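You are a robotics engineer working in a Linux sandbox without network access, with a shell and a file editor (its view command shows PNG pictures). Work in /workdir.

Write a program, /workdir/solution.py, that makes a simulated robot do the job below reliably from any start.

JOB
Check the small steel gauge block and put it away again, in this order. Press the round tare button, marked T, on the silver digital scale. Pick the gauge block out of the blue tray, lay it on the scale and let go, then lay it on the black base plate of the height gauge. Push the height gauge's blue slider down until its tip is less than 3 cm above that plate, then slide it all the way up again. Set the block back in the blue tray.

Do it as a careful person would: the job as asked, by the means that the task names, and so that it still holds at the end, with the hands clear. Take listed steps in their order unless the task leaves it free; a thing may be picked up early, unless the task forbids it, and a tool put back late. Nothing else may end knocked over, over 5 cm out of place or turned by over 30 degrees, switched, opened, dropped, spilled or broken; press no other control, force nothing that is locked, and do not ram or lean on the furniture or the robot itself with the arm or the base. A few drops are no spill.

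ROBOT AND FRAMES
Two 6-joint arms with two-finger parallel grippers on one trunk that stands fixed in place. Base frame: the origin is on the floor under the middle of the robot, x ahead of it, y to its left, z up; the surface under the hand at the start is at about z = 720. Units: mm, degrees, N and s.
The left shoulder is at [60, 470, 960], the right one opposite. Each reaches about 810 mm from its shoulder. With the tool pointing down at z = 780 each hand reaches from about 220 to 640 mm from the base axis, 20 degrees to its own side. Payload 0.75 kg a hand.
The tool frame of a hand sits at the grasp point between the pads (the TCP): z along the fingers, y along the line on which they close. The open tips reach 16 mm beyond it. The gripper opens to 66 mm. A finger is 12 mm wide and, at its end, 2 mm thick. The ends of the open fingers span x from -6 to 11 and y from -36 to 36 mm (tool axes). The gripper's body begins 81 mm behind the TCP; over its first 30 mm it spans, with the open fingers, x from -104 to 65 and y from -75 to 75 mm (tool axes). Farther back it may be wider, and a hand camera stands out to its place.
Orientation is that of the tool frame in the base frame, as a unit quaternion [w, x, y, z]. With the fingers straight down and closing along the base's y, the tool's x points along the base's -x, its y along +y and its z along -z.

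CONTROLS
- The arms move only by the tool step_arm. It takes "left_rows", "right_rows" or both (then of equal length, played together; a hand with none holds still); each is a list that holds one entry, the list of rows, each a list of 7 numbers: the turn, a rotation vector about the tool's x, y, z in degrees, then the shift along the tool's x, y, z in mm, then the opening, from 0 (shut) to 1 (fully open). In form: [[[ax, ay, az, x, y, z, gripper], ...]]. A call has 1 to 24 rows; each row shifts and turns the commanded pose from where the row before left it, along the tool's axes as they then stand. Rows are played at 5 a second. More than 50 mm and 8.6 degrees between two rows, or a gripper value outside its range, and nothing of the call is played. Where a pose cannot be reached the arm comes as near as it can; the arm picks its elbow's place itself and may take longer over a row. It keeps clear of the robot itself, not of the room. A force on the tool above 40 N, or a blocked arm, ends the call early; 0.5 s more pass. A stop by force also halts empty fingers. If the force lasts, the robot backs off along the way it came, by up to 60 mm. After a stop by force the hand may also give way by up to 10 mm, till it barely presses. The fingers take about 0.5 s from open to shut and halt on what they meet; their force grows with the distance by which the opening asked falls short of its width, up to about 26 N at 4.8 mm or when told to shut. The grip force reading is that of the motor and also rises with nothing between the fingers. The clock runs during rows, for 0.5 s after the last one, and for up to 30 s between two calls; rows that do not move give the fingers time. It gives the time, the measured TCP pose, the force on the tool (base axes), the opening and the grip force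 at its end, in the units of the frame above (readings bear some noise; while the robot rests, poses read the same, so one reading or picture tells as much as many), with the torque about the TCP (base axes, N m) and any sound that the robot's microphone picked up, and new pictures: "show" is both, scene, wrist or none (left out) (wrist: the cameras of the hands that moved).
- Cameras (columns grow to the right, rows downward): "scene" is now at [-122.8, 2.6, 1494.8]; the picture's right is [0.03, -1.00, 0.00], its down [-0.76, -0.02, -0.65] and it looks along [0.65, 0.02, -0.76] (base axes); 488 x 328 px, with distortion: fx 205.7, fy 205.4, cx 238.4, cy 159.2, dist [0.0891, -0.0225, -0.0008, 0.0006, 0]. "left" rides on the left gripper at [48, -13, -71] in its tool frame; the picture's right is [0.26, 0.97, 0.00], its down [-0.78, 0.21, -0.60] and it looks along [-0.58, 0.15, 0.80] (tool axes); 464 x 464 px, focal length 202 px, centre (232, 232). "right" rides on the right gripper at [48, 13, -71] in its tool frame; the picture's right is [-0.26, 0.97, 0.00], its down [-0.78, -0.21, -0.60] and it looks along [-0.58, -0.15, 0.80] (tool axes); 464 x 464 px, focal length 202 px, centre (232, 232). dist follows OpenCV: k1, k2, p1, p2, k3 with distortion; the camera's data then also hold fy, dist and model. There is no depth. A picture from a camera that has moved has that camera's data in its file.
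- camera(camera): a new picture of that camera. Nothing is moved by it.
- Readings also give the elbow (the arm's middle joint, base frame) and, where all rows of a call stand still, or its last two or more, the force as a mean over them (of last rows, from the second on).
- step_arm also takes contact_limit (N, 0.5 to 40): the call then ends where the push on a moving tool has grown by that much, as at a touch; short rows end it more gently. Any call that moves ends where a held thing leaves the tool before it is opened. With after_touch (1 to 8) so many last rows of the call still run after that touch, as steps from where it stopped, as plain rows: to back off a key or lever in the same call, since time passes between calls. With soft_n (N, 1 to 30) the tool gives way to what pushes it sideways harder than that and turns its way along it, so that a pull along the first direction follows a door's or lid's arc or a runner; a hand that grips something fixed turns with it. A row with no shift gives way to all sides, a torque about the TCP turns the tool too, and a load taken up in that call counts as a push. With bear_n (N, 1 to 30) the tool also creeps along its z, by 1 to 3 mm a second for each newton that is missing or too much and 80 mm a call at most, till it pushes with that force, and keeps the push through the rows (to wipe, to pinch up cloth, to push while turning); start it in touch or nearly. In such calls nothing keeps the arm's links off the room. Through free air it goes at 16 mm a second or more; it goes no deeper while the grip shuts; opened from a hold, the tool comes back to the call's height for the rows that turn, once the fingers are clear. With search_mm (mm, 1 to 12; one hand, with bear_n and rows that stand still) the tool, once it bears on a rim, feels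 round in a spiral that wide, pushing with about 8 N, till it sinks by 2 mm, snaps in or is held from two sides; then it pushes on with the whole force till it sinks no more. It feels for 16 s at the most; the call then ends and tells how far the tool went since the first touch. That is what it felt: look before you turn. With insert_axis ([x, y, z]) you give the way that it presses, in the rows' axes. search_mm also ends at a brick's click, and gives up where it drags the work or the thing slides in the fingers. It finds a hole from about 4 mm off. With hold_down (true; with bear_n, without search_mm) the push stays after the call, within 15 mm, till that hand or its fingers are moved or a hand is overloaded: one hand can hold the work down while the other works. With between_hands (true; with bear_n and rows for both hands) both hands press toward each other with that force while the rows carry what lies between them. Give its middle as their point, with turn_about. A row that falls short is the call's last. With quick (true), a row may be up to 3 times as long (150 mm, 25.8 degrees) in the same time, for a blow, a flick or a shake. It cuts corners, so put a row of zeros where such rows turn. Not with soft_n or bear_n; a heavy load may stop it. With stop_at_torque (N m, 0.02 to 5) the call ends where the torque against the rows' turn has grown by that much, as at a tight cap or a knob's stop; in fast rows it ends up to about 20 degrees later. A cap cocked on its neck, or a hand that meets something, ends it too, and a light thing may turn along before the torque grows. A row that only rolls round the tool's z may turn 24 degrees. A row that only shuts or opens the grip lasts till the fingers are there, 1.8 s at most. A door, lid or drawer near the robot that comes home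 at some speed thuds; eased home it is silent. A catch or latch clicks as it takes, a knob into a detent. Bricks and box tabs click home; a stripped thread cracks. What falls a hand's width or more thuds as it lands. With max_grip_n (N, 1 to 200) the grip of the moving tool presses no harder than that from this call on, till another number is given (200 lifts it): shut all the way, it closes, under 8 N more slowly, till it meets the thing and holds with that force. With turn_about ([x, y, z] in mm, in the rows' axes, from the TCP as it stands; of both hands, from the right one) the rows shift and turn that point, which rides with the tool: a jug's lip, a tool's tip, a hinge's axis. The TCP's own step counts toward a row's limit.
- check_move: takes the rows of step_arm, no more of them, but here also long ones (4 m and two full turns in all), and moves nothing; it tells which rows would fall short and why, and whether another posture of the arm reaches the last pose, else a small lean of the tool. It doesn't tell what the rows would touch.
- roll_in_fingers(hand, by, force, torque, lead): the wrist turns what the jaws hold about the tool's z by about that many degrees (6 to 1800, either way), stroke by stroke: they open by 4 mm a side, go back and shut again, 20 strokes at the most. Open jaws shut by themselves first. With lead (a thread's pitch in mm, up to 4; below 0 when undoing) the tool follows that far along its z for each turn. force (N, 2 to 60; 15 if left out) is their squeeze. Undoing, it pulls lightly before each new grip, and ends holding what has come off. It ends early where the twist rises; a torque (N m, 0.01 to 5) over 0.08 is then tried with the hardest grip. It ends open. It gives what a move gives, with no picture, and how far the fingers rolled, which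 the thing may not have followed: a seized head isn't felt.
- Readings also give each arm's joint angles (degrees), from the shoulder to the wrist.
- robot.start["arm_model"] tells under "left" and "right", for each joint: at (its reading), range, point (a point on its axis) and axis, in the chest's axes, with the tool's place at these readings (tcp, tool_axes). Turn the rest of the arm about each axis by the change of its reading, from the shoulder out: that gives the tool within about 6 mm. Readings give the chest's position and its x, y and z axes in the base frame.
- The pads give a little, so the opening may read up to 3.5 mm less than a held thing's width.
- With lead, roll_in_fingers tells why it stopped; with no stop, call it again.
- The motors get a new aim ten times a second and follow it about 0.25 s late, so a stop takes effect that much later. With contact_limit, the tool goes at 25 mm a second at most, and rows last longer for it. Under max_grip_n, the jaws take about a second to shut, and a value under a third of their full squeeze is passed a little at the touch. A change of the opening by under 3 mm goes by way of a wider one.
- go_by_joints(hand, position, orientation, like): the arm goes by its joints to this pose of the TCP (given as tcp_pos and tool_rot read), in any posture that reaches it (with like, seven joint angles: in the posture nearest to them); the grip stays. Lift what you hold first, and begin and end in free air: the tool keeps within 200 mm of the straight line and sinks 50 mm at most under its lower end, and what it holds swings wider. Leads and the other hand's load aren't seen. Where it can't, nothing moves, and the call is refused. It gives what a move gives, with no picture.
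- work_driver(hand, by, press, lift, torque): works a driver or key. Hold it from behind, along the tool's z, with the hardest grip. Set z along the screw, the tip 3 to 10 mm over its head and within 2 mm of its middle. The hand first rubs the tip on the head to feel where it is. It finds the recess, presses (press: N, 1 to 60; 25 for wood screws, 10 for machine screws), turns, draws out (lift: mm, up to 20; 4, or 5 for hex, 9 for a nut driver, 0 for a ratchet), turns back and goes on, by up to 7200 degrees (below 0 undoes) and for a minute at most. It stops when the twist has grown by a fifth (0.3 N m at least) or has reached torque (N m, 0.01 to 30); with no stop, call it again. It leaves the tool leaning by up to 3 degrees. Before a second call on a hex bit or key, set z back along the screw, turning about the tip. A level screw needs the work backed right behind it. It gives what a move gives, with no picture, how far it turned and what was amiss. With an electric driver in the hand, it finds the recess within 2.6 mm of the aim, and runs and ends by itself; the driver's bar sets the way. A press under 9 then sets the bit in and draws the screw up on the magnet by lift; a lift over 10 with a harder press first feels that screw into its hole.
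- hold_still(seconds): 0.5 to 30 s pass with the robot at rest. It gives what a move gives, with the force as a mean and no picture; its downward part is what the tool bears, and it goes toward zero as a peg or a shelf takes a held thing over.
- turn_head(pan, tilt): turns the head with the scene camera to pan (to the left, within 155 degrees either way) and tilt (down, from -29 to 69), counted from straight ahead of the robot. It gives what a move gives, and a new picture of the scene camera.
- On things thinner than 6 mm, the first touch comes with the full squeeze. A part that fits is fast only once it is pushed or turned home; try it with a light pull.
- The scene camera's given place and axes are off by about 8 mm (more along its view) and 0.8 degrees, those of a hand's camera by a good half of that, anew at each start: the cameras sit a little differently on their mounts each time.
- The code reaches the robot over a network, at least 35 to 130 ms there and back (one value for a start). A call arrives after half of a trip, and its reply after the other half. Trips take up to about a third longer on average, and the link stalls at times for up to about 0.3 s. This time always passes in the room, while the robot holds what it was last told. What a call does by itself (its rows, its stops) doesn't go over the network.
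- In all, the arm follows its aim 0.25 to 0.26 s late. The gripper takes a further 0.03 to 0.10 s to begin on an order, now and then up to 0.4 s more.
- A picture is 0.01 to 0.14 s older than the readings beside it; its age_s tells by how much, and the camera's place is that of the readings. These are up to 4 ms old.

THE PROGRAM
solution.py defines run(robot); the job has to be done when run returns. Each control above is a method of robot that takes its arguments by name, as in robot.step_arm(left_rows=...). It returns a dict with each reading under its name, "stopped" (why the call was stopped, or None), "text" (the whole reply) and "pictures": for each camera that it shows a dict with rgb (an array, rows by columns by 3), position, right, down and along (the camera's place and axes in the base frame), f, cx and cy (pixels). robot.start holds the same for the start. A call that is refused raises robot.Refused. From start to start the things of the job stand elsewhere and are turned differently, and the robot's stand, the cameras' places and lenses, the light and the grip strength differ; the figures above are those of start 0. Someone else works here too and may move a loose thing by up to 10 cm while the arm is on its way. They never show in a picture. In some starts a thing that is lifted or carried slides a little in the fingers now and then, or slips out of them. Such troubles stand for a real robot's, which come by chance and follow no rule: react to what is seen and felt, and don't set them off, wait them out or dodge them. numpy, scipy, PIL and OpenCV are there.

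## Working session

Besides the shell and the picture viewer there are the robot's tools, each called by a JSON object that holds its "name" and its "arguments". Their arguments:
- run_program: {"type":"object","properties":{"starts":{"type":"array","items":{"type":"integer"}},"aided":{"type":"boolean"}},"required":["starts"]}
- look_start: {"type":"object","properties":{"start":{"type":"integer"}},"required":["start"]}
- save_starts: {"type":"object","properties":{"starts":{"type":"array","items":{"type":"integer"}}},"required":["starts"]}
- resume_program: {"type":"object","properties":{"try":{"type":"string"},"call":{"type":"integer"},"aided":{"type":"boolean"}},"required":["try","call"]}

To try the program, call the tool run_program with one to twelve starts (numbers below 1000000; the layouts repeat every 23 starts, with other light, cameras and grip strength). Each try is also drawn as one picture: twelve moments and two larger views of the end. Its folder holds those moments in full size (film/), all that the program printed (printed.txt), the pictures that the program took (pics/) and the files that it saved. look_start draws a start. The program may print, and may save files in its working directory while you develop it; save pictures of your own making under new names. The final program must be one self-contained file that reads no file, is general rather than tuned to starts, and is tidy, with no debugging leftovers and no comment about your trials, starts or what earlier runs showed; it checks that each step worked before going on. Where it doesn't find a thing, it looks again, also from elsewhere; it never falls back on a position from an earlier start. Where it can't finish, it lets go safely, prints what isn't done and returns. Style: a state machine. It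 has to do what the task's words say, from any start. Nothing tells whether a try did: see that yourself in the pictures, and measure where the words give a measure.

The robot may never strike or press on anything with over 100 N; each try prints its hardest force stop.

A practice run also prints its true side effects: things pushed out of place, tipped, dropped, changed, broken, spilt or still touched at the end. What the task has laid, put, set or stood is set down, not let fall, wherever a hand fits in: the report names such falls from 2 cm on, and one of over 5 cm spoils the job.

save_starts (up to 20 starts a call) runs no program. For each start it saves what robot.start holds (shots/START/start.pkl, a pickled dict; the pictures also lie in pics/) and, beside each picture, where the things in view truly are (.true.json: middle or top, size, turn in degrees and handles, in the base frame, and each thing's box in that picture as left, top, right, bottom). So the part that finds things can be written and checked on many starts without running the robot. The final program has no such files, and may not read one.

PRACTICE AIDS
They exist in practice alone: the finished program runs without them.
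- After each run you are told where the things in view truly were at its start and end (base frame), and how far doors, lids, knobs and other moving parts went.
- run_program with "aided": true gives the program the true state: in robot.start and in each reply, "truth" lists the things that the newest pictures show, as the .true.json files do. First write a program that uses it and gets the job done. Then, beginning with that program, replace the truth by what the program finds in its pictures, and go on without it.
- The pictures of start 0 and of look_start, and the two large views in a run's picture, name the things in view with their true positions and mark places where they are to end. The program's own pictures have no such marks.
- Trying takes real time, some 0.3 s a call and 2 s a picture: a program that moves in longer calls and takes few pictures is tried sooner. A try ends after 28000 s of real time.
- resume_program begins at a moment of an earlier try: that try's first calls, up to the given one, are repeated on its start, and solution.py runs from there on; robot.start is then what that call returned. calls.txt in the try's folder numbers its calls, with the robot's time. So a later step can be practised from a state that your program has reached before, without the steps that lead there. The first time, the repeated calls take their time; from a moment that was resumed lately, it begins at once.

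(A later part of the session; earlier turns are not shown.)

```bash
cd /workdir && sed -n 1,620p solution.py
```

```text
"""Tare the scale, weigh and gauge the steel block, and put it back in its tray.

Things are found by fitting wire models of them to the edges in the pictures.  The same fit
tells how the hand really lies to the bench, so the arms' soft joints are made up for at each
look.  Poses are chosen by reach and clearance, and a state machine runs and checks the steps.
"""
import collections
import contextlib
import copy
import enum
import functools
import itertools
import math

import cv2
import numpy as np
from scipy.spatial.transform import Rotation

BENCH = 720.0
EX, EY, EZ = np.eye(3)


# ---------------------------------------------------------------- geometry

def turn(vector):
    """Rotation matrix of a rotation vector in degrees."""
    return cv2.Rodrigues(np.radians(np.asarray(vector, float)))[0]


def turn_vector(rot):
    return Rotation.from_matrix(rot).as_rotvec(degrees=True)


def yawed(angle):
    return turn(angle * EZ)


def wrap(angle, period=360.0):
    return (angle + period / 2) % period - period / 2


def nearest_rotation(matrix):
    u, _, v = np.linalg.svd(matrix)
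    return u @ v


def norm(vector):
    return float(np.linalg.norm(vector))


def span(reach, step):
    return np.arange(-int(reach / step), int(reach / step) + 1) * float(step)


def stages(start, end, step):
    return np.linspace(start, end, 1 + math.ceil(abs(end - start) / step))[1:]


def grid(*axes):
    return np.array(list(itertools.product(*axes)), float)


def axes_of(picture):
    return np.array([picture["right"], picture["down"], picture["along"]], float).T


class Pose:
    """Place and turn of a tool."""

    def __init__(self, place, rot):
        self.place = np.array(place, float)
        self.rot = rot

    def to_world(self, local):
        return np.asarray(local) @ self.rot.T + self.place

    def to_local(self, points):
        return (np.asarray(points) - self.place) @ self.rot

    def shifted(self, vector):
        return Pose(self.place + vector, self.rot)

    def raised(self, height):
        return self.shifted(height * EZ)

    def backed(self, distance):
        return self.shifted(-distance * self.rot[:, 2])

    def line_to(self, other, step, degrees=7.0):
        """Evenly spaced poses on the straight way to another one."""
        shift, twist = other.place - self.place, turn_vector(other.rot @ self.rot.T)
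        count = max(1, math.ceil(norm(shift) / step), math.ceil(norm(twist) / degrees))
        return [Pose(self.place + shift * i / count, turn(twist * i / count) @ self.rot) for i in range(1, count + 1)]


# ---------------------------------------------------------------- models of the things

# What sets the inside of an outline off from its outside: weights of (light, blue, green).
ANY, BLUE, DARK, PALE = range(4)
CONTRAST = [None, (0, 1, 0), (-0.6, 0, 0), (0.1, -0.7, 0)]
EDGE = np.dtype([("at", "3f4"), ("along", "3f4"), ("out", "3f4"), ("face1", "3f4"), ("face2", "3f4"),
                 ("kind", "i4"), ("flat", "?"), ("slides", "?")])


def edge_points(at, along, out, face1, face2, kind, flat=False):
    edges = np.zeros(len(at), EDGE)
    for name, value in zip(EDGE.names, (at, along, out, face1, face2, kind, flat)):
        edges[name] = value
    return edges


def rounded(centre, u, v, half_u, half_v, radius, step):
    """Points and outward directions round a rectangle with rounded corners."""
    points, outs = [], []
    for a, b, half_a, half_b in ((u, v, half_u, half_v), (v, -u, half_v, half_u),
                                 (-u, -v, half_u, half_v), (-v, u, half_v, half_u)):
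        count = round(2 * (half_b - radius) / step)
        for i in range(count):
            points.append(a * half_a + b * (half_b - radius) * ((2 * i + 1) / count - 1))
            outs.append(a)
        count = round(math.pi / 2 * radius / step)
        for i in range(count):
            angle = (i + 0.5) / count * math.pi / 2
            outs.append(a * math.cos(angle) + b * math.sin(angle))
            points.append(a * (half_a - radius) + b * (half_b - radius) + radius * outs[-1])
    return np.add(centre, points), np.array(outs)


def mark(centre, u, v, half_u, half_v, radius, kind, step):
    """The outline of something printed on a face."""
    at, out = rounded(centre, u, v, half_u, half_v, radius, step)
    face = np.cross(u, v)
    return edge_points(at, np.cross(face, out), out, face, face, kind, True)


def rim(centre, half_x, half_y, radius, kind, step, up=1):
    """The level edge round the top (up 1) or the foot (up -1) of a body."""
    at, out = rounded(centre, EX, EY, half_x, half_y, radius, step)
    return edge_points(at, np.cross(EZ, out), out + up * EZ, out, up * EZ, kind)


def cuboid(centre, half, kind, step):
    parts = [rim(np.add(centre, up * half[2] * EZ), half[0], half[1], 0, kind, step, up) for up in (1, -1)]
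    count = round(2 * half[2] / step)
    for sx, sy in itertools.product((1, -1), repeat=2):
        at = [np.add(centre, np.multiply(half, (sx, sy, (2 * i + 1) / count - 1))) for i in range(count)]
        if at:
            parts.append(edge_points(at, EZ, sx * EX + sy * EY, sx * EX, sy * EY, kind))
    return np.concatenate(parts)


def sliding(edges):
    edges["slides"] = True
    return edges


class Model:
    """Edges, solid boxes (centre, half size, slides) and plain faces (points, surface) of a thing."""

    def __init__(self, edges, boxes, faces=(), symmetry=360, error=0.0):
        self.edges = np.concatenate(edges)
        self.boxes = boxes
        self.faces = faces
        self.symmetry = symmetry
        self.error = error


class Thing:
    """A model standing level at a place; travel is how far its sliding part is down."""

    def __init__(self, model, x, y, yaw, z=BENCH, travel=0.0):
        self.model = model
        self.place = np.array([x, y, z], float)
        self.yaw = yaw
        self.travel = travel
        self.score = self.seen = self.evidence = 0.0

    def moved(self, dx=0.0, dy=0.0, dyaw=0.0, dtravel=0.0):
        return Thing(self.model, self.place[0] + dx, self.place[1] + dy, self.yaw + dyaw,
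                     self.place[2], self.travel + dtravel)

    def to_world(self, local):
        return np.asarray(local) @ yawed(self.yaw).T + self.place

    def to_local(self, points):
        return (points - self.place) @ yawed(self.yaw)

    def edge_places(self):
        edges = self.model.edges
        return edges["at"] - np.outer(edges["slides"], self.travel * EZ)

    def boxes(self):
        for centre, half, slides in self.model.boxes:
            yield np.subtract(centre, slides * self.travel * EZ), np.array(half, float)

    def distance(self, points):
        """Distance of each point from the solid parts, below 0 inside."""
        local = self.to_local(points)
        nearest = np.full(local.shape[:-1], np.inf)
        for centre, half in self.boxes():
            gap = np.abs(local - centre) - half
            outside = np.linalg.norm(np.maximum(gap, 0), axis=-1)
            nearest = np.minimum(nearest, outside + np.minimum(gap.max(-1), 0))
        return nearest

    def hides(self, points, eye):
        """Which points have a solid part between them and the eye."""
        start = self.to_local(points)
        way = self.to_local(eye) - start
        way[np.abs(way) < 1e-6] = 1e-6
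        hidden = np.zeros(len(points), bool)
        for centre, half in self.boxes():
            half = np.maximum(half - 1.5, 0.3)
            low, high = (centre - half - start) / way, (centre + half - start) / way
            enter, leave = np.minimum(low, high).max(1), np.maximum(low, high).min(1)
            hidden |= (enter < leave) & (enter < 1) & (enter * np.linalg.norm(way, axis=1) > 4)
        return hidden


TRAY_FLOOR, TRAY_RIM, PAN_TOP, PLATE_TOP = 4.0, 35.0, 18.0, 40.0
BUTTON = np.array([-86.0, -55.3, 21.0])
TAB, TAB_HALF = np.array([62.0, -50.0, 192.0]), (13.0, 13.5, 6.0)
TIP, STROKE = np.array([8.0, 0.0, 130.0]), 90.0

TRAY = Model(
    [rim((0, 0, TRAY_RIM), 72.5, 57, 8.5, BLUE, 7), rim((0, 0, 1), 70.8, 55.2, 7.5, BLUE, 9, -1)],
    [((s * 71, 0, 17.5), (1.5, 57.5, 17.5), 0) for s in (1, -1)]
    + [((0, s * 56, 17.5), (72.5, 1.5, 17.5), 0) for s in (1, -1)] + [((0, 0, 2), (72, 57, 2), 0)],
    [(grid((-50, 0, 50), (-38, 38), [25]), "blue plastic")], 180)
SCALE = Model(
    [rim((0, 0, 17.5), 110, 84.8, 20.3, ANY, 11), mark((-86.2, 0, PAN_TOP), EX, EY, 12.1, 30.5, 0, ANY, 6.2),
     mark(BUTTON - 2 * EZ, EX, EY, 9, 9, 9, DARK, 3.5)],
    [((0, 0, 9), (110, 85, 9), 0)],
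    [(grid((-48, -10, 30, 70), (-55, 0, 55), [PAN_TOP]), "steel")])
GAUGE = Model(
    [cuboid((0, 0, 20), (90, 85, 20), ANY, 13.1), rim((67.7, 0, 52.7), 20, 29, 0, DARK, 8),
     rim((67.7, 0, PLATE_TOP), 20, 29, 0, DARK, 8, -1), cuboid((66.3, 0, 162), (5.2, 12, 108), ANY, 13)[-68:],
     cuboid((66.3, 0, 277), (10, 16, 1.8), DARK, 8), sliding(cuboid((62, 0, 193), (19, 32.8, 29), BLUE, 7)),
     sliding(mark((41.5, 0, 198.8), EZ, EY, 10.4, 27.7, 0, PALE, 5)), sliding(cuboid(TAB, TAB_HALF, ANY, 6))],
    [((0, 0, 20), (90, 85, 20), 0), ((67.7, 0, 46), (20, 29, 6), 0), ((66.3, 0, 160), (5.2, 12, 119), 0),
     ((62, 0, 193), (19, 32.8, 29), 1), ((22, 0, 168), (22, 5, 5), 1), ((8, 0, 148), (4, 4, 18), 1),
     (TAB, TAB_HALF, 1)],
    [(grid((-60, -25, 10), (-55, 0, 55), [PLATE_TOP]), "stone")], error=1.0)


def block_model(half, lean=0, twist=0):
    """The block with these half sizes, lying twisted by an angle on a slope that rises toward x by another."""
    rot, edges = turn(-lean * EY) @ yawed(twist), cuboid((0, 0, 0), half, ANY, 2.5)
    extent = np.abs(rot) @ half
    for name in ("at", "along", "out", "face1", "face2"):
        edges[name] = edges[name] @ rot.T
    edges["at"] += extent[2] * EZ
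    top = grid((-0.65, -0.35, 0.35, 0.65), (-0.45, 0, 0.45), [1]) * half @ rot.T + extent[2] * EZ
    model = Model([edges], [], [(top, "polish")], symmetry=360 if lean else 180)
    model.half, model.sides = extent, 2 * rot * half @ rot.T
    return model


BLOCK = block_model((17.5, 10, 4.5))
BLOCK_LIES = [BLOCK, block_model((17.5, 4.5, 10)), block_model((10, 4.5, 17.5))]
LEANING = {twist: block_model(BLOCK.half, 34, twist) for twist in (-36, -18, 0, 18, 36)}
MODELS = {"tray": TRAY, "scale": SCALE, "gauge": GAUGE}
# Where a block can lie on each thing: middle and half size of the whole top, and of the part meant for it.
TOPS = {"tray": ((0, 0, TRAY_FLOOR), (70, 55)), "scale": ((0, 0, PAN_TOP), (115, 90)),
        "gauge": ((0, 0, PLATE_TOP), (95, 90))}
BEDS = {"tray": TOPS["tray"], "scale": ((18, 0, PAN_TOP), (70, 73)), "gauge": ((-27, 0, PLATE_TOP), (60, 75))}


# ---------------------------------------------------------------- vision

CHANCE = 0.2
BINS = 16
DIRECTIONS = [(math.cos(2 * math.pi * i / BINS), math.sin(2 * math.pi * i / BINS)) for i in range(BINS)]


def stroke(cos, sin, half):
    """A line kernel."""
    way = np.rint([half * cos, half * sin]).astype(int)
    return cv2.line(np.zeros((2 * half + 1,) * 2, np.uint8), tuple(half - way), tuple(half + way), 1)


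def strength(across, along, kind):
    """How much of an edge of that kind the steps in (light, blue, green) make, from 0 to 1."""
    if kind == ANY:
        across, along = (np.sqrt(a[0] ** 2 + 1.7 * a[1] ** 2 + 4 * a[2] ** 2) for a in (across, along))
    else:
        across, along = (sum(w * c for w, c in zip(CONTRAST[kind], a) if w) for a in (across, along))
    step = np.maximum(across - 0.8 * np.abs(along) - 0.008, 0)
    return step / (step + 0.035)


def ramp(value, zero, one):
    return np.clip((value - zero) / (one - zero), 0, 1)


class View:
    """A picture with its camera; level holds the turns about x and y and the rise that set it right."""

    def __init__(self, picture, rot, eye, pivot, blind=None):
        rgb = np.asarray(picture["rgb"])
        self.f = float(picture["f"])
        self.centre = np.array([picture["cx"] - 0.5, picture["cy"] - 0.5])
        if "dist" in picture:
            lens = np.array([[self.f, 0, self.centre[0]], [0, picture.get("fy", self.f), self.centre[1]], [0, 0, 1]])
            ideal = lens.copy()
            ideal[1, 1] = self.f
            rgb = cv2.undistort(rgb, lens, np.asarray(picture["dist"], float), None, ideal)
        self.rgb = rgb
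        self.height, self.width = rgb.shape[:2]
        red, green, blue = cv2.split(np.log(cv2.GaussianBlur(rgb.astype(np.float32), (0, 0), 0.7) + 12))
        chroma = [cv2.GaussianBlur(c, (0, 0), 0.7) for c in (blue - red, green - (red + blue) / 2)]
        self.channels = [(red + green + blue) / 3] + chroma
        self.gx = np.array([cv2.Sobel(c, cv2.CV_32F, 1, 0, scale=1 / 8) for c in self.channels])
        self.gy = np.array([cv2.Sobel(c, cv2.CV_32F, 0, 1, scale=1 / 8) for c in self.channels])
        self.clear = np.zeros((self.height, self.width), bool)
        self.clear[3:-3, 3:-3] = True
        if blind is not None:
            self.clear &= ~blind
        self.rot, self.eye, self.pivot = rot, eye, pivot
        self.level = np.zeros(3)
        self.strengths, self.maps = None, {}

    def camera(self, level=None):
        level = self.level if level is None else level
        tip = turn([level[0], level[1], 0])
        return tip @ self.rot, self.pivot + tip @ (self.eye - self.pivot) + level[2] * EZ

    def pixels(self, points, level=None):
        rot, eye = self.camera(level)
        local = (points - eye) @ rot
        return self.f * local[..., :2] / np.maximum(local[..., 2:], 1) + self.centre

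    def sample(self, image, pixels):
        col, row = np.rint(np.clip(pixels, 0, [self.width - 1, self.height - 1])).astype(int).T
        return image[row, col].T

    def shows(self, pixels):
        return self.sample(self.clear, pixels)

    def telling(self):
        """The pixels that can tell of an edge: in sight, and not washed out by glare."""
        light = self.channels[0]
        glare = light > max(np.percentile(light, 99.5) - 0.035, math.log(215))
        return self.clear & (cv2.erode(glare.astype(np.uint8), np.ones((5, 5))) == 0)

    def apart_from(self, things):
        """The same view, in which the edges of these things tell of nothing else."""
        taken = np.zeros(self.clear.shape, np.uint8)
        for thing in things:
            index = self.matches(thing, None, [other for other in things if other is not thing], 1.0)[0]
            middles = thing.to_world(thing.edge_places()[index])
            ways = 5 * thing.model.edges["along"][index] @ yawed(thing.yaw).T
            for middle, way in zip(middles, ways):
                start, end = np.rint(self.pixels(np.array([middle - way, middle + way]))).astype(int).tolist()
                cv2.line(taken, start, end, 1, round(2 + 2.5 * self.f / norm(middle - self.eye)))
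        other = copy.copy(self)
        other.telling, other.maps = self.telling & (taken == 0), {}
        return other

    def sight(self, thing, shifts, level=None, keep=slice(None)):
        """For each shift of the thing and each edge point: pixel, outward normal, kind, facing."""
< truncated lines 363-367 >
...ts @ rot).astype(np.float32)

        def dot(vectors):
            return shifts @ vectors.T + (at * vectors).sum(1)

        along = edges["along"] @ into
        x, y, z = (shifts[:, None, i] + at[:, i] for i in range(3))
        side = np.sign(dot(np.cross(edges["out"] @ into, along)))
        normal_x = side * (along[:, 1] * z - along[:, 2] * y)
        normal_y = side * (along[:, 2] * x - along[:, 0] * z)
        front1, front2 = dot(edges["face1"] @ into) < 0, dot(edges["face2"] @ into) < 0
        kind = np.where(edges["flat"] | (front1 != front2), edges["kind"], ANY)
        zoom = self.f / np.maximum(z, 1)
        centre = self.centre.astype(np.float32)
        return x * zoom + centre[0], y * zoom + centre[1], normal_x, normal_y, kind, (front1 | front2) & (z > 15)

    def strength_maps(self, slack):
        """Edge strength in per cent by kind and direction, as found within slack pixels; -1 where blind."""
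        if self.strengths is None:
            self.strengths = np.empty((len(CONTRAST), BINS, self.height, self.width), np.uint8)
            for i, (cos, sin) in enumerate(DIRECTIONS):
                across, along = -(cos * self.gx + sin * self.gy), cos * self.gy - sin * self.gx
                smear = stroke(-sin, cos, 2)
                for kind in range(len(CONTRAST)):
                    found = strength(across, along, kind) * self.clear
                    self.strengths[kind, i] = np.rint(100 * cv2.filter2D(found, -1, smear / smear.sum()))
        if slack not in self.maps:
            maps = [[cv2.dilate(found, stroke(*way, slack)) for found, way in zip(kind, DIRECTIONS)]
                    for kind in self.strengths]
            self.maps[slack] = np.where(self.telling, np.array(maps, np.int8), np.int8(-1))
        return self.maps[slack]

    def surfaces(self):
        """How much each pixel looks like each kind of surface, with the room taken as grey."""
        light, blue, green = (c - np.median(c[self.clear]) for c in self.channels)
        slope = np.hypot(self.gx[0], self.gy[0])
        plain = ramp(slope, 0.09, 0.04) * ramp(np.abs(blue), 0.28, 0.16)
        return {"blue plastic": ramp(blue, 0.16, 0.28) * ramp(green, -0.045, -0.025),
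                "steel": plain * ramp(light, -0.55, -0.1), "stone": plain * ramp(light, 0.7, 0.35),
                "polish": ramp(slope, 0.2, 0.08) * ramp(green, 0.07, 0.04) * ramp(blue, -0.6, -0.4)}

    def likeness(self, thing, shifts=np.zeros((1, 3))):
        """How far the thing's plain faces look as they should, at each shift."""
        result = np.ones(len(shifts))
        for points, surface in thing.model.faces:
            pixels = self.pixels(thing.to_world(points) + shifts[:, None])
            shown = self.shows(pixels)
            result *= (self.sample(self.surfaces[surface], pixels) * shown).sum(1) / np.maximum(shown.sum(1), 3)
        return result

    def rate(self, thing, shifts, level, slack):
        """Mean edge strength of the thing at each shift, lowered where some of it is out of sight."""
        keep = slice(None, None, 1 + len(thing.model.edges) // 130)
        col, row, normal_x, normal_y, kind, facing = self.sight(thing, shifts, level, keep)
        direction = np.rint(np.arctan2(normal_y, normal_x) * (BINS / 2 / math.pi)).astype(np.int32) % BINS
        col = np.clip(col + 0.5, 0, self.width - 1).astype(np.int32)
        row = np.clip(row + 0.5, 0, self.height - 1).astype(np.int32)
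        found = self.strength_maps(slack).ravel()[((kind * BINS + direction) * self.height + row) * self.width + col]
        seen = facing & (found >= 0)
        return (found * seen).sum(1) / 100 / (0.4 * seen.sum(1) + 0.6 * facing.sum(1) + 0.08 * seen.shape[1])

    def search(self, guess, shifts, turns, levels, slack, count, by_surface=False):
        """The likeliest few (thing, level) among these shifts and turns of a guess and these levels."""
        tries = list(itertools.product(turns, levels))
        rates = np.array([self.rate(guess.moved(dyaw=angle), shifts, level, slack) for angle, level in tries])
        if by_surface:
            rates *= np.array([self.likeness(guess.moved(dyaw=angle), shifts) for angle, _ in tries])
        apart = 0.1 * np.ptp(guess.model.edges["at"][:, :2], axis=0).max()
        found = []
        while len(found) < count and rates.max() > 0:
            i, j = np.unravel_index(rates.argmax(), rates.shape)
            angle, level = tries[i]
            found.append((guess.moved(shifts[j, 0], shifts[j, 1], angle), level))
            alike = [abs(wrap(a - angle, guess.model.symmetry)) < 15 and norm(lv - level) < 0.1 for a, lv in tries]
            rates[np.ix_(alike, np.linalg.norm(shifts - shifts[j], axis=1) < apart)] = 0
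        return found

    def edges_near(self, pixels, normals, grain, kinds, reach):
        """For each point the strongest edge within reach grains along its normal, and its strength."""
        steps = span(reach + 1, 0.5)
        tangents = normals[:, ::-1] * [-1, 1]
        line = pixels[:, None] + steps[None, :, None] * (grain * normals)[:, None]
        lines = [(line + aside * tangents[:, None]).astype(np.float32) for aside in (-1.5, 0, 1.5)]
        gx, gy = (np.array([sum(cv2.remap(c, at, None, cv2.INTER_LINEAR) for at in lines) / 3 for c in slope])
                  for slope in (self.gx, self.gy))
        across, along = -(normals[:, :1] * gx + normals[:, 1:] * gy), normals[:, :1] * gy - normals[:, 1:] * gx
        found = self.shows(line).astype(float)
        for kind in set(kinds):
            found[kinds == kind] *= strength(across[:, kinds == kind], along[:, kinds == kind], kind)
        left, mid, right = found[:, :-2], found[:, 1:-1], found[:, 2:]
        peak = mid * (mid >= left) * (mid >= right)
        best = (np.arange(len(pixels)), (peak * np.exp(-0.5 * (steps[1:-1] / reach) ** 2)).argmax(1))
        finer = 0.25 * (right - left)[best] / np.maximum((2 * mid - left - right)[best], 1e-6)
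        return pixels + (steps[1:-1][best[1]] + np.clip(finer, -0.25, 0.25))[:, None] * grain * normals, peak[best]

    def matches(self, thing, level, others, reach):
        """The thing's edge points in sight: index, normal per grain, matching pixel, strength.

        A grain is a pixel, or close by as many pixels as the model's own error makes.
        """
        col, row, normal_x, normal_y, kind, facing = (a[0] for a in self.sight(thing, np.zeros((1, 3)), level))
        pixels, normals = np.stack([col, row], 1), np.stack([normal_x, normal_y], 1)
        points, eye = thing.to_world(thing.edge_places()), self.camera(level)[1]
        index = np.flatnonzero(facing & self.sample(self.telling, pixels))
        for other in [thing] + others:
            index = index[~other.hides(points[index], eye)]
        normals = normals[index] / np.maximum(np.linalg.norm(normals[index], axis=1, keepdims=True), 1e-9)
        if not len(index):
            return index, normals, normals, np.zeros(0)
        grain = np.maximum(thing.model.error * self.f / np.linalg.norm(points[index] - eye, axis=1, keepdims=True), 1)
        return (index, normals / grain) + self.edges_near(pixels[index], normals, grain, kind[index], reach)

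    def fit(self, guesses, spreads, level, level_spread, reaches, others=()):
        """Fit things (x, y, yaw, travel) and the level together; returns both, with scores."""
        spread = np.concatenate([level_spread, *spreads]) + 1e-3
        change = np.r_[level - self.level, np.zeros(4 * len(guesses))]

        def moved(change):
            return [g.moved(*change[3 + 4 * i:7 + 4 * i]) for i, g in enumerate(guesses)], self.level + change[:3]

        def match_all(reach):
            things, level = moved(change)
            return [self.matches(t, level, [o for o in things if o is not t] + list(others), reach) for t in things]

        for reach in reaches:
            found = match_all(reach)

            def misses(change):
                things, level = moved(change)
                return np.concatenate([((self.pixels(t.to_world(t.edge_places()[index]), level) - to) * normals).sum(1)
                                       for t, (index, normals, to, _) in zip(things, found)])

            miss = misses(change)
            slopes = np.array([(misses(change + 0.01 * e) - miss) / 0.01 for e in np.eye(len(change))]).T
            step = robust_step(miss, slopes, np.concatenate([f[3] for f in found]), reach, change, spread)
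            change = change + step
        things, level = moved(change)
        for thing, (index, _, _, found) in zip(things, match_all(1.0)):
            thing.seen = len(index) / len(thing.model.edges)
            thing.score = found.sum() / (len(index) + 0.04 * len(thing.model.edges))
            thing.evidence = (found - CHANCE).sum() / len(thing.model.edges)
        return things, level

    def share(self, thing, level, index):
        """How much of what faces the camera these edge points make."""
        return len(index) / max(self.sight(thing, np.zeros((1, 3)), level)[-1].sum(), 1)

    def proof(self, thing, level):
        """A stricter score, for wide searches: each side of the thing must show, and its faces look right."""
        index, _, _, found = self.matches(thing, level, [], 1.0)
        out = thing.model.edges["out"][index]
        sides = np.rint(np.arctan2(out[:, 1], out[:, 0]) / (math.pi / 2)).astype(int) % 4
        counts = np.bincount(sides, minlength=4)
        weights = np.minimum(counts, 10) + 1e-6
        mean = np.exp(np.average(np.log(np.bincount(sides, found, 4) / np.maximum(counts, 1) + 0.05), weights=weights))
        return (mean - 0.05) * math.sqrt(self.share(thing, level, index)) * self.likeness(thing)[0]

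    def block_proof(self, block, level, others):
        """The same for a block: each edge must show, above all those of its outline, and end at its corners."""
        index, normals, _, found = self.matches(block, level, others, 1.0)
        if len(index) < 3:
            return 0.0
        edges = block.model.edges[index]
        edge = np.unique(edges["out"], axis=0, return_inverse=True)[1].ravel()

        def mean(values):
            return np.bincount(edge, values) / np.bincount(edge)

        ways = edges["along"] @ block.model.sides
        before, own, after = (self.pixels(block.to_world(edges["at"] + i * ways), level) for i in (-1, 0, 1))
        beyond = np.maximum(*(mean(self.edges_near(at, normals, 1, edges["kind"], 1.0)[1]) for at in (before, after)))
        to_eye = block.to_local(self.camera(level)[1]) - edges["at"]
        outline = (to_eye * edges["face1"]).sum(1) * (to_eye * edges["face2"]).sum(1) < 0
        weights = np.minimum(mean(np.linalg.norm(after - own, axis=1)), 15) * (0.4 + 0.6 * mean(outline))
        rate = np.exp(np.average(np.log(np.maximum(mean(found) - 0.5 * beyond, 0) + 0.05), weights=weights)) - 0.05
        return rate * self.share(block, level, index) * self.likeness(block)[0]


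def robust_step(miss, slopes, trust, reach, change, spread):
    """A least-squares step that discounts stray edges and is held back by the prior spreads."""
    step = np.zeros(len(change))
    for width in (0.8, 0.5, 0.35, 0.35):
        weight = 0.5 * trust / (1 + ((miss + slopes @ step) / (width * reach + 0.2)) ** 2) ** 2 / max(1, reach / 3)
        normal = slopes.T @ (slopes * weight[:, None]) + np.diag(spread ** -2.0)
        step = -np.linalg.solve(normal, slopes.T @ (weight * miss) + change / spread ** 2)
    return step


# ---------------------------------------------------------------- the hand cameras

def finger_outline(width, eye):
    """The outline of both fingers as a hand camera sees it, in the tool frame."""
    parts = []
    for side in (1, -1):
        corners = np.array([(-16.1, 4.2, -30), (-0.5, 0, 16), (10, 0, 16), (15.5, 15.7, -15)])
        corners = (corners + (width / 2 + 0.15) * EY) * (1, side, 1)
        for start, end, count in zip(corners, corners[1:], (16, 5, 12)):
            at = start + np.outer((np.arange(count) + 0.5) / count, end - start)
            parts.append(edge_points(at, (end - start) / norm(end - start), at - corners.mean(0),
                                     eye - at, eye - at, DARK, True))
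    return Model(parts, [])


class Mount:
    """Where a camera sits on its hand, in the tool frame."""

    FINGER_HULLS = ([(-1, -1, 17), (11, -1, 17), (11, 3, 17), (-26, 4, -55), (-26, 30, -55), (19, 22, -28),
                     (19, 3, -28)],
                    [(19, 3, -24), (19, 28, -24), (26, 3, -42), (26, 32, -42), (-26, 4, -55), (-26, 32, -55),
                     (-26, 4, -80), (-26, 32, -80), (22, 4, -78), (22, 32, -78)])

    def __init__(self, picture, pose):
        self.rot = nearest_rotation(pose.rot.T @ axes_of(picture))
        self.eye = pose.to_local(picture["position"])
        self.given = self.rot, self.eye, self.eye
        self.score = 0.0

    def measure(self, picture, width):
        """Take the camera's turn and place from the open fingers, if this picture shows them best."""
        view = View(picture, *self.given)
        guess = Thing(finger_outline(width, view.eye), 0, 0, 0, 0)
        shifts = grid(span(12, 1.5), span(12, 1.5), [0])
        tries = view.search(guess, shifts, [0], grid([0], [0], span(12, 3)), 3, 8)
        fits = [view.fit([g], [(6, 6, 0.4, 0)], level, (0.4, 0.4, 6), (5, 3, 2, 1.5, 1.5)) for g, level in tries]
        (fingers,), level = max(fits, key=lambda fit: fit[0][0].score, default=([guess], None))
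        if fingers.score > max(self.score, 0.4):
            rot, eye = view.camera(level)
            self.rot, self.eye, self.score = yawed(-fingers.yaw) @ rot, fingers.to_local(eye), fingers.score

    def blind(self, picture, width, laden):
        """The pixels that the fingers and their load cover."""
        hulls = [(np.array(hull) + width / 2 * EY) * (1, side, 1) for hull in self.FINGER_HULLS for side in (1, -1)]
        if laden:
            hulls.append(PAD + grid((-22, 22), (-width / 2 - 2, width / 2 + 2), (-14, 14)))
        mask = np.zeros(np.shape(picture["rgb"])[:2], np.uint8)
        for hull in hulls:
            local = (hull - self.eye) @ self.rot
            pixels = picture["f"] * local[:, :2] / np.maximum(local[:, 2:], 2) + (picture["cx"], picture["cy"])
            cv2.fillConvexPoly(mask, cv2.convexHull(pixels.astype(np.int32)), 1)
        return cv2.dilate(mask, np.ones((5, 5))) > 0


# ---------------------------------------------------------------- reach and clearance

UPPER_ARM, FOREARM, HAND_LENGTH, FULL_OPENING = 305.8, 300.0, 199.8, 66.0
TOOL_ON_WRIST = np.array([[0, 0, 1], [0, 1, 0], [-1, 0, 0]], float)
PAD = np.array([4.7, 0, 12.0])
FINGERTIP = np.array([4.7, 0, 16.0])
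TIP_CORNERS = np.array([(-0.5, 0, 16), (10.2, 0, 16)])
PLATFORM = Thing(Model([np.zeros(0, EDGE)], [((-125, 0, 420), (300, 620, 415), 0)]), 0, 0, 0, 0)
CLUTTER_TOP = BENCH + 32
```

```bash
cd /workdir && sed -n 620,1100p solution.py
```

```text
def pointing(heading, tilt, roll=0):
    """Tool axes with the fingers down, then swung out by tilt toward the heading."""
    return yawed(heading) @ turn(-tilt * EY) @ np.diag([-1.0, 1, -1]) @ yawed(roll)


@functools.lru_cache(maxsize=None)
def hand_points(opening):
    """Points all over the outside of a hand, in the tool frame."""
    sections = np.array([[(-0.5, 0, 16), (-0.5, 2, 16), (10, 0, 16), (10, 2, 16)],
                         [(-19, 4, -38), (-19, 22, -38), (22, 3, -38), (22, 27, -38)],
                         [(-26, 4, -80), (-26, 32, -80), (26, 4, -80), (26, 32, -80)]])
    finger = np.vstack([*np.linspace(sections[0], sections[1], 7), *np.linspace(sections[1], sections[2], 4)[1:]])
    finger = finger + opening / 2 * EY
    return np.vstack([finger, finger * (1, -1, 1), grid((38, 52, 65), (-25, 0, 25), (-58, -75, -95)),
                      grid(span(34, 17), span(75, 15), [-81]), grid((-34, 34), span(75, 25), [-111]),
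                      grid((-104, -87, -70, -52), span(34, 17), [-100]), grid([-104], (-30, 0, 30), (-130, -160)),
                      grid((-45, 45), (-45, 45), (-140, -170, -200, -230))])


def clearances(points, things, floor):
    return np.min([points[:, 2] - floor] + [thing.distance(points) for thing in [PLATFORM, *things]], axis=0)


class Arm:
    """Joints here are heading, slopes of upper arm and forearm, and the wrist's twist, bend and roll."""

    def __init__(self, side):
        self.shoulder = np.array([60.0, 470.0 if side == "left" else -470.0, 960.0])

    def joints(self, pose):
        way = pose.backed(HAND_LENGTH).place - self.shoulder
        reach = norm(way)
        heading, slope = math.degrees(math.atan2(way[1], way[0])), math.degrees(math.asin(way[2] / reach))
        above, below = (math.degrees(math.acos(np.clip((a * a + reach * reach - b * b) / (2 * a * reach), -1, 1)))
                        for a, b in ((UPPER_ARM, FOREARM), (FOREARM, UPPER_ARM)))
        hand = turn((slope - below) * EY) @ yawed(-heading) @ pose.rot @ TOOL_ON_WRIST.T
        wrist = (math.atan2(hand[1, 0], -hand[2, 0]), math.acos(np.clip(hand[0, 0], -1, 1)),
                 math.atan2(hand[0, 1], hand[0, 2]))
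        return np.array([heading, slope + above, slope - below, *np.degrees(wrist)])

    def elbow_and_wrist(self, joints):
        elbow = self.shoulder + UPPER_ARM * yawed(joints[0]) @ turn(-joints[1] * EY) @ EX
        return elbow, elbow + FOREARM * yawed(joints[0]) @ turn(-joints[2] * EY) @ EX

    def pose(self, joints):
        heading, _, slope, twist, bend, roll = joints
        rot = yawed(heading) @ turn(-slope * EY) @ turn(twist * EX) @ turn(bend * EY) @ turn(roll * EX)
        return Pose(self.elbow_and_wrist(joints)[1] + HAND_LENGTH * rot[:, 0], rot @ TOOL_ON_WRIST)

    @staticmethod
    def spare(joints):
        """Degrees left to the nearest joint limit or straight joint."""
        heading, upper, fore, twist, bend, roll = joints
        return min(130 - abs(heading), upper - 9.5, (upper - fore - 20) / 2, 155 - upper + fore,
                   170 - abs(twist), bend - 12, 123 - bend, 170 - abs(roll))

    def swing(self, start, end, step):
        """Poses from one to another with all joints turning evenly."""
        first, last = self.joints(start), self.joints(end)
        count = max(len(start.line_to(end, 0.8 * step)), math.ceil(np.abs(last - first).max() / 6))
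        return [self.pose(joints) for joints in np.linspace(first, last, count + 1)[1:]]

    def within_reach(self, pose):
        """The pose drawn in level toward the shoulder as far as needed."""
        way = pose.backed(HAND_LENGTH).place - self.shoulder
        excess = norm(way[:2]) - math.sqrt(max(565 ** 2 - way[2] ** 2, 0))
        return pose.shifted(-max(excess, 0) * way * (1, 1, 0) / norm(way[:2]))


# ---------------------------------------------------------------- a hand

class Trouble(Exception):
    """A step did not go as it should."""


class Hand:
    """One arm and gripper; its poses are the readings set right by the level of its last look."""

    def __init__(self, robot, side):
        self.robot, self.side = robot, side
        self.arm = Arm(side)
        self.level = np.zeros(3)
        self.opening = FULL_OPENING
        self.laden = False
        self.sight = {}
        self.mishaps = []
        self.note(robot.start)
        self.mount = Mount(robot.start["pictures"][side], self.read)

    def note(self, reply):
        self.reply = reply
        w, x, y, z = reply[f"{self.side}_tool_rot"]
        self.read = Pose(reply[f"{self.side}_tcp_pos"], Rotation.from_quat([x, y, z, w]).as_matrix())
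        self.width = reply[f"{self.side}_grip_width"]
        self.finger_force = reply[f"{self.side}_finger_force"]
        self.upward_force = reply[f"{self.side}_contact_force"][2]
        self.clicked = "click" in str(reply.get("heard"))

    @property
    def pose(self):
        return Pose(self.read.place + self.level[2] * EZ, turn(self.level * (1, 1, 0)) @ self.read.rot)

    def as_read(self, pose):
        return Pose(pose.place - self.level[2] * EZ, turn(self.level * (-1, -1, 0)) @ pose.rot)

    def joints(self, pose):
        return self.arm.joints(self.as_read(pose))

    def follow(self, path, rest=1, **options):
        """Play a path of poses, then some rows at rest; returns why it was cut short, or None."""
        poses = [self.read] + [self.as_read(pose) for pose in path]
        steps = [[*turn_vector(a.rot.T @ b.rot), *a.to_local(b.place)] for a, b in zip(poses, poses[1:])]
        rows = [[*map(float, step), self.opening / FULL_OPENING] for step in steps + [[0] * 6] * rest]
        for first in range(0, len(rows), 24):
            self.note(self.robot.step_arm(**{f"{self.side}_rows": [rows[first:first + 24]]}, **options))
            if self.reply["stopped"]:
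                break
        return self.reply["stopped"]

    def move(self, path, rest=1):
        stopped = self.follow(path, rest)
        if self.laden and self.width < 5:
            raise Trouble("the block slipped out of the fingers")
        if stopped:
            raise Trouble(f"the {self.side} arm was stopped: {stopped}")

    def settle(self, pose, across, upright=6.0, step=25):
        """Go straight to a pose, and correct until the readings are that near to it."""
        for _ in range(6):
            miss, twist = pose.place - self.pose.place, turn_vector(pose.rot @ self.pose.rot.T)
            if norm(miss[:2]) < across and abs(miss[2]) < upright and norm(twist) < 2.5:
                return
            self.move(self.pose.line_to(pose, step))
        if norm(pose.place - self.pose.place) > across + upright + 6:
            raise Trouble(f"the {self.side} hand did not get to its place")

    def sink(self, goal, beyond, push, click=False):
        """Sink in short steps on the upright line through the goal, and at most that far beyond it.

        Ends at a touch: when the force has grown by push, the tool stays behind its command, or it clicks.
        Returns how far the tool then trails its command, or None if it met nothing.
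        """
        trail, free = 0.0, 6.0
        while (left := self.pose.place[2] - goal.place[2]) > -beyond:
            aim = goal.raised(left - np.clip(left / 2, 2.5, 6))
            self.move([aim])
            short = self.pose.place[2] - aim.place[2]
            trail = max(short + (trail if short > 1 else 0), 0) if self.upward_force > 2 else 0
            if self.upward_force > free + push or trail > push + (1 if left < 4 else 12) or (click and self.clicked):
                return trail
            if short < 1 and left > 6:
                free = max(free, self.upward_force)
        return None

    def ease(self, trail):
        """Take the press off what the tool bears on."""
        self.move([self.pose.raised(trail + 3)])

    def set_opening(self, opening):
        self.opening = opening
        self.follow([], rest=4)

    def picture(self):
        self.follow([], show="wrist")
        return self.reply["pictures"][self.side]

    def measure_mount(self):
        self.mount.measure(self.picture(), self.width)

    def view(self):
        picture = self.picture()
        view = View(picture, self.read.rot @ self.mount.rot, self.read.to_world(self.mount.eye), self.read.place,
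                    self.mount.blind(picture, self.width, self.laden))
        view.level = self.level
        return view

    def outline(self, pose, opening):
        """Points on the hand and along the underside of the forearm."""
        elbow, wrist = self.arm.elbow_and_wrist(self.arm.joints(pose))
        return np.vstack([pose.to_world(hand_points(round(opening))), np.linspace(elbow, wrist, 8) - 45 * EZ])

    def strain(self, poses, things, opening):
        """How ill these working poses suit the arm: 0 is at ease, infinite is out of the question."""
        spare = min(self.arm.spare(self.joints(pose)) for pose in poses)
        if spare < 1:
            return math.inf
        room = math.inf
        for pose in poses:
            points = self.outline(pose, opening)
            far = np.linalg.norm(pose.to_local(points) * (1, 0, 1) - FINGERTIP, axis=1)
            room = min(room, (clearances(points, things, BENCH) * 80 / np.clip(far, 1, 80))[far > 25].min())
        if room < 4:
            return math.inf
        return (max(10 - spare, 0) / 5) ** 2 + (max(25 - room, 0) / 10) ** 2 + self.reluctance(poses[0])

    def reluctance(self, pose):
        """The cost of a pose like those in which things have gone wrong more than once."""
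        count = sum(ramp(norm(turn_vector(pose.rot @ old.rot.T)), 14, 7) * ramp(norm(pose.place - old.place), 220, 150)
                    for old in self.mishaps)
        return 1.5 * max(count - 1, 0) if count < 5 else math.inf

    def route(self, goal, things):
        """The most direct way to a pose that keeps clear of the things."""
        start, step = self.pose, 25 if self.laden else 42
        tall = max(things, key=lambda thing: thing.model.edges["at"][:, 2].max(), default=PLATFORM)

        def room(pose):
            return clearances(self.outline(pose, max(self.opening, self.width)), things, CLUTTER_TOP).min()

        def via(pose, back, height):
            away = (pose.place - tall.place) * (1, 1, 0)
            return self.arm.within_reach(pose.raised(height - pose.place[2]).shifted(back * away / max(norm(away), 1)))

        def margin(path):
            joints = np.array([self.joints(pose) for pose in [start] + path])
            if np.abs(np.diff(joints, axis=0)).max() > 25:
                return -math.inf
            if min(map(self.arm.spare, joints)) < min(self.arm.spare(joints[0]), 0):
                return -math.inf
            return min(room(pose) - min(25, *(r - 2 + 0.25 * norm(pose.place - end.place) for end, r in ends))
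                       for pose in path)

        def paths(first):
            yield line(first, goal)
            detours = sorted(itertools.product((0, 30, 80, 160, 290), (0, 60, 130)), key=sum)
            for floor, (lift, back) in itertools.product((max(first.place[2], goal.place[2]), BENCH), detours):
                a, b = (via(end, back, max(end.place[2], floor) + lift) for end in (first, goal))
                for legs, middle in ((line, line), (line, swing), (swing, swing)):
                    yield legs(first, a) + middle(a, b) + legs(b, goal)

        line, swing = (functools.partial(way, step=step) for way in (Pose.line_to, self.arm.swing))
        ends = [(start, room(start)), (goal, room(goal))]
        way_out = line(start, start.backed(90))
        best, best_margin = None, -12
        for path in itertools.chain(paths(start), (way_out + path for path in paths(way_out[-1]))):
            found = margin(path)
            if found >= 0:
                return path
            if found > best_margin:
                best, best_margin = path, found
        if best is None:
            self.mishaps.append(goal)
            raise Trouble(f"there is no clear way for the {self.side} hand")
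        return best

    def travel(self, goal, things):
        path = self.route(goal, things)
        self.move([pose for a, b in zip([self.pose] + path, path) for pose in a.line_to(b, 48, 8.4)])
        self.settle(goal, 10, 12)


# ---------------------------------------------------------------- what is known of the bench

FINE = (9, 6, 4, 3, 2, 1.5)
# Scores of a fit: enough where the thing is expected, enough anywhere.
FAIR, SURE = 0.34, 0.42
# Proofs of a block: worth a second look, enough where it is expected, enough anywhere.
FAINT, LIKELY, PLAIN = 0.14, 0.23, 0.36


def plane(reach, step):
    return grid(span(reach, step), span(reach, step), [0])


def best_fit(view, tries, spread, level_spread, reaches, others=()):
    """The best (thing, level) that these tries lead to, or (None, None); a steep level is less likely."""
    fits = [view.fit([guess], [spread], level, level_spread, reaches, others) for guess, level in tries]
    return max(((things[0], level) for things, level in fits), default=(None, None),
               key=lambda fit: fit[0].evidence - (norm(fit[1][:2]) / 60) ** 2)


def head_view(picture):
    """The view of the head camera, blind where the robot's own platform is."""
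    eye = np.array(picture["position"], float)
    view = View(picture, axes_of(picture), eye, eye)
    platform = cv2.convexHull(view.pixels(grid((-100, 182), (-620, 620), [835])).astype(np.int32))
    view.clear &= cv2.fillConvexPoly(np.zeros(view.clear.shape, np.uint8), platform, 1) == 0
    return view


def changed_places(before, after, centre):
    """The three places about a centre where two views of the head camera differ most."""
    old, new = (view.channels[0] - np.median(view.channels[0]) for view in (before, after))
    change = np.maximum(np.maximum(new - cv2.dilate(old, None), cv2.erode(old, None) - new), 0)
    places = plane(400, 5) + (centre[0], centre[1], BENCH + 15)
    weights = after.sample(cv2.GaussianBlur(change, (0, 0), 1.5) * after.clear, after.pixels(places))
    weights *= ramp(np.linalg.norm(places - centre, axis=1), 500, 120)
    for _ in range(3):
        place = places[weights.argmax()]
        weights[np.linalg.norm(places - place, axis=1) < 70] = 0
        yield place


class Bench:
    """The things as last seen, and the block with the name of what it lies on."""

    def __init__(self):
        self.things = {}
        self.block = self.support = None
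        self.mistakes = collections.defaultdict(list)

    def all(self, but=None):
        return [thing for name, thing in self.things.items() if name != but]

    def trust(self, name, thing):
        """Lowered for each time that the named thing was taken to be there, and was not."""
        return 0.85 ** sum(norm(place - thing.place) < 25 for place in self.mistakes[name])

    def nearest(self, place):
        return min(self.things, key=lambda name: self.things[name].distance(place))

    @property
    def landmark(self):
        """The name of the thing that the block's place is reckoned from."""
        return self.support or self.nearest(self.block.place)

    def update(self, name, thing):
        if self.block and name == self.landmark:
            old = self.things[name]
            x, y, z = thing.to_world(old.to_local(self.block.place))
            self.block = Thing(self.block.model, x, y, self.block.yaw + thing.yaw - old.yaw, z)
        self.things[name] = thing

    def recall(self, sight):
        """Take the things to be where a hand saw them, for each arm errs in its own way; not if they were moved."""
        for name, old in sight.items():
            now = self.things[name]
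            if norm(old.place - now.place) < 70:
                self.update(name, old.moved(dtravel=now.travel - old.travel))

    def overview(self, view, name):
        """The best match for a thing on the whole bench, facing the robot and clear of the others; or None."""
        shifts = grid(np.arange(170, 850, 14), span(750, 14), [0])
        guess = Thing(MODELS[name], 0, 0, 0, travel=self.things[name].travel if name in self.things else 0)
        for other in self.all(but=name):
            shifts = shifts[other.distance(guess.place + shifts) > 40]
        tries, found = view.search(guess, shifts, span(90, 7.5), [view.level], 2, 20, by_surface=True), []
        tries += [t for rough, level in tries for t in view.search(rough, plane(21, 3.5), span(6, 3), [level], 1, 1)]
        for guess, level in tries:
            (thing,), level = view.fit([guess], [(20, 20, 10, 5)], level, (0.5, 0.5, 8), (4, 3, 2, 1.5, 1))
            thing.score = view.proof(thing, level) * self.trust(name, thing)
            found.append(thing)
        return max(found, key=lambda thing: thing.score, default=None)

    def survey(self, view, name):
        """Find a thing near where it was, then the others and the view's level; returns those found, by name."""
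        guess, others = self.things[name], self.all(but=name)
        like_before, any_level = view.level + plane(3, 3), grid(span(6, 3), span(6, 3), (0, 8))
        tries = [(guess, view.level)]
        for reach, angle, levels in ((42, 6, like_before), (42, 6, any_level), (140, 30, like_before)):
            tries += view.search(guess, plane(reach, 6), span(angle, 5), levels, 4, 5)
            best, level = best_fit(view, tries, (30, 30, 8, 4), (4, 4, 12), FINE, others)
            if best.score > SURE + 0.06:
                break
            tries = [(best, level)]
        if best.score < SURE or best.seen < (0.15 if norm(best.place - guess.place) < 60 else 0.35):
            return {}
        found = {name: best}
        for other in [key for key in self.things if key != name]:
            tries = view.search(self.things[other], plane(54, 6), span(4, 4), [level], 4, 3)
            thing, _ = best_fit(view, tries, (20, 20, 5, 0), (3, 3, 6), FINE, list(found.values()))
            if thing and thing.score > SURE and thing.seen > 0.25:
                found[other] = thing
        things, view.level = view.fit(list(found.values()), [(15, 15, 3, 0)] * len(found), level, (4, 4, 12), FINE[1:])
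        if things[0].score < best.score - 0.1:
            found, things, view.level = {name: best}, [best], level
        for key, thing in zip(found, things):
            self.update(key, thing)
        return dict(zip(found, things))

    def track(self, view, thing, reach):
        """The thing found again within reach of where it was, and the view's level with it; or None."""
        tries = view.search(thing, plane(reach, 2), span(8, 4), [view.level], 2, 4) + [(thing, view.level)]
        others = [other for other in self.all() if other is not thing]
        found, level = best_fit(view, tries, (8, 8, 5, 0), (0.7, 0.7, 4), FINE[2:], others)
        if found.score < FAIR or found.evidence < 0.04 or norm(found.place - thing.place) > reach + 2:
            return None
        view.level = level
        return found

    def measure_slider(self, view):
        """How far the slider is down, from the view of the gauge; None if it doesn't show."""
        gauge = self.things["gauge"]
        guesses = [gauge.moved(dtravel=travel - gauge.travel) for travel in np.arange(-3, STROKE + 4, 3)]
        guesses.sort(key=lambda guess: -view.rate(guess, plane(8, 2), view.level, 3).max())
        tilts = view.level + grid(span(4, 2), span(4, 2), [0])
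        tries = [(guess, view.level) for guess in guesses[:3]]
        tries += [t for guess in guesses[:2] for t in view.search(guess, plane(12, 3), span(3, 3), tilts, 3, 2)]
        found, level = best_fit(view, tries, (10, 10, 4, 6), (3, 3, 6), FINE[1:])
        expected = norm(found.place - gauge.place) < 15 and abs(found.travel - gauge.travel) < 9
        if found.score < (FAIR if expected else SURE):
            return None
        view.level = level
        self.update("gauge", found)
        return found.travel

    def sightings(self, view, guess, shifts):
        """Blocks like the guess that the view may show at these shifts, scored by their proof."""
        if not len(shifts):
            return
        turns = np.arange(0, guess.model.symmetry, 10)
        for rough, level in view.search(guess, shifts, turns, [view.level], 2, 8, by_surface=True):
            (block,), level = view.fit([rough], [(5, 5, 8, 0)], level, (0, 0, 2), FINE[2:], self.all())
            block.score = view.block_proof(block, level, self.all()) * self.trust("block", block)
            yield block

    def leaning_sightings(self, view, centre, shifts):
        """Blocks that may lean on a thing, each as the flat one that the fingers can take it for."""
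        places = centre * (1, 1, 0) + BENCH * EZ + shifts
        shifts = shifts[self.lies_on(None, places) & (self.room(places + PAN_TOP * EZ) < 20)]
        for twist, model in LEANING.items():
            for block in self.sightings(view, Thing(model, centre[0], centre[1], 0), shifts):
                if self.room(block.to_world(model.half * (1, 0, 1))) < 1:
                    yield block.score, Thing(BLOCK, *block.to_world(-4 * EX)[:2], block.yaw + twist), None

    def spot_block(self, view, centre, reach, least):
        """Take the clearest block about a place, lying on anything in any way, if its proof is at least that."""
        rest, shifts, found = view.apart_from(self.all()), plane(reach, 3), [(0, None, None)]
        for support, model in itertools.product([*self.things, None], BLOCK_LIES):
            guess = Thing(model, centre[0], centre[1], 0, BENCH + (TOPS[support][0][2] if support else 0))
            found += [(block.score * (1 if model is BLOCK else 0.85), block, support)
                      for block in self.sightings(rest, guess, shifts[self.lies_on(support, guess.place + shifts)])]
        if all(score < PLAIN for score, _, _ in found):
            found += self.leaning_sightings(rest, centre, shifts)
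        score, block, support = max(found, key=lambda option: option[0])
        if score >= least:
            self.block, self.support = block, support
            block.score = score
        return score >= least

    def find_block(self, view):
        """Look for the block where it was, which needs little proof, and else all about; tells whether it shows."""
        rest, centre = view.apart_from(self.all()), self.block.place
        block = self.track(rest, self.block, 14)
        if not (block and block.evidence > 0.07 and rest.likeness(block)[0] > 0.4
                and self.lies_on(self.support, block.place)):
            return self.spot_block(view, centre, 130, (LIKELY + PLAIN) / 2)
        proof = rest.block_proof(block, rest.level, self.all())
        if proof > PLAIN or not self.spot_block(view, centre, 130, max(PLAIN, proof + 0.15)):
            self.block, view.level = block, rest.level
        return True

    def forget_block(self):
        self.mistakes["block"].append(self.block.place)
        self.block = None

    def room(self, points):
        return np.min([thing.distance(points) for thing in self.all()], axis=0)

    def lies_on(self, support, places, areas=TOPS):
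        if support is None:
            return self.room(places + 2 * EZ) > 4
        centre, half = areas[support]
        return (np.abs(self.things[support].to_local(places) - centre)[..., :2] < half).all(-1)


# ---------------------------------------------------------------- choosing poses

TILTS = (8, 14, 20, 25, 30, 36, 42)
TIP_GAP = 3.5
SLIDE = 70.0
LOW_ENOUGH = 26.0
FORK_OPENING = 30.0
LOOK = 130.0
# How the block is held: hand, block's model, tool's tilt, quarter turns, opening and height over the planned one.
Grip = collections.namedtuple("Grip", "hand model tilt quarter opening height")
# How the fingers straddle the slider's tab: their heading from the gauge's, their tilt and their roll.
Fork = collections.namedtuple("Fork", "bearing tilt roll")


def grip_pose(place, heading, tilt):
    """The pads over a place on a level surface, with the fingertips just clear of it."""
    rot = pointing(heading, tilt)
    pose = Pose(place - rot @ PAD, rot)
    return pose.raised(place[2] + TIP_GAP - pose.to_world(TIP_CORNERS)[:, 2].min())


def touch_pose(point, heading, tilt):
    """The foremost corner of the shut fingers on a point."""
    rot = pointing(heading, tilt)
```

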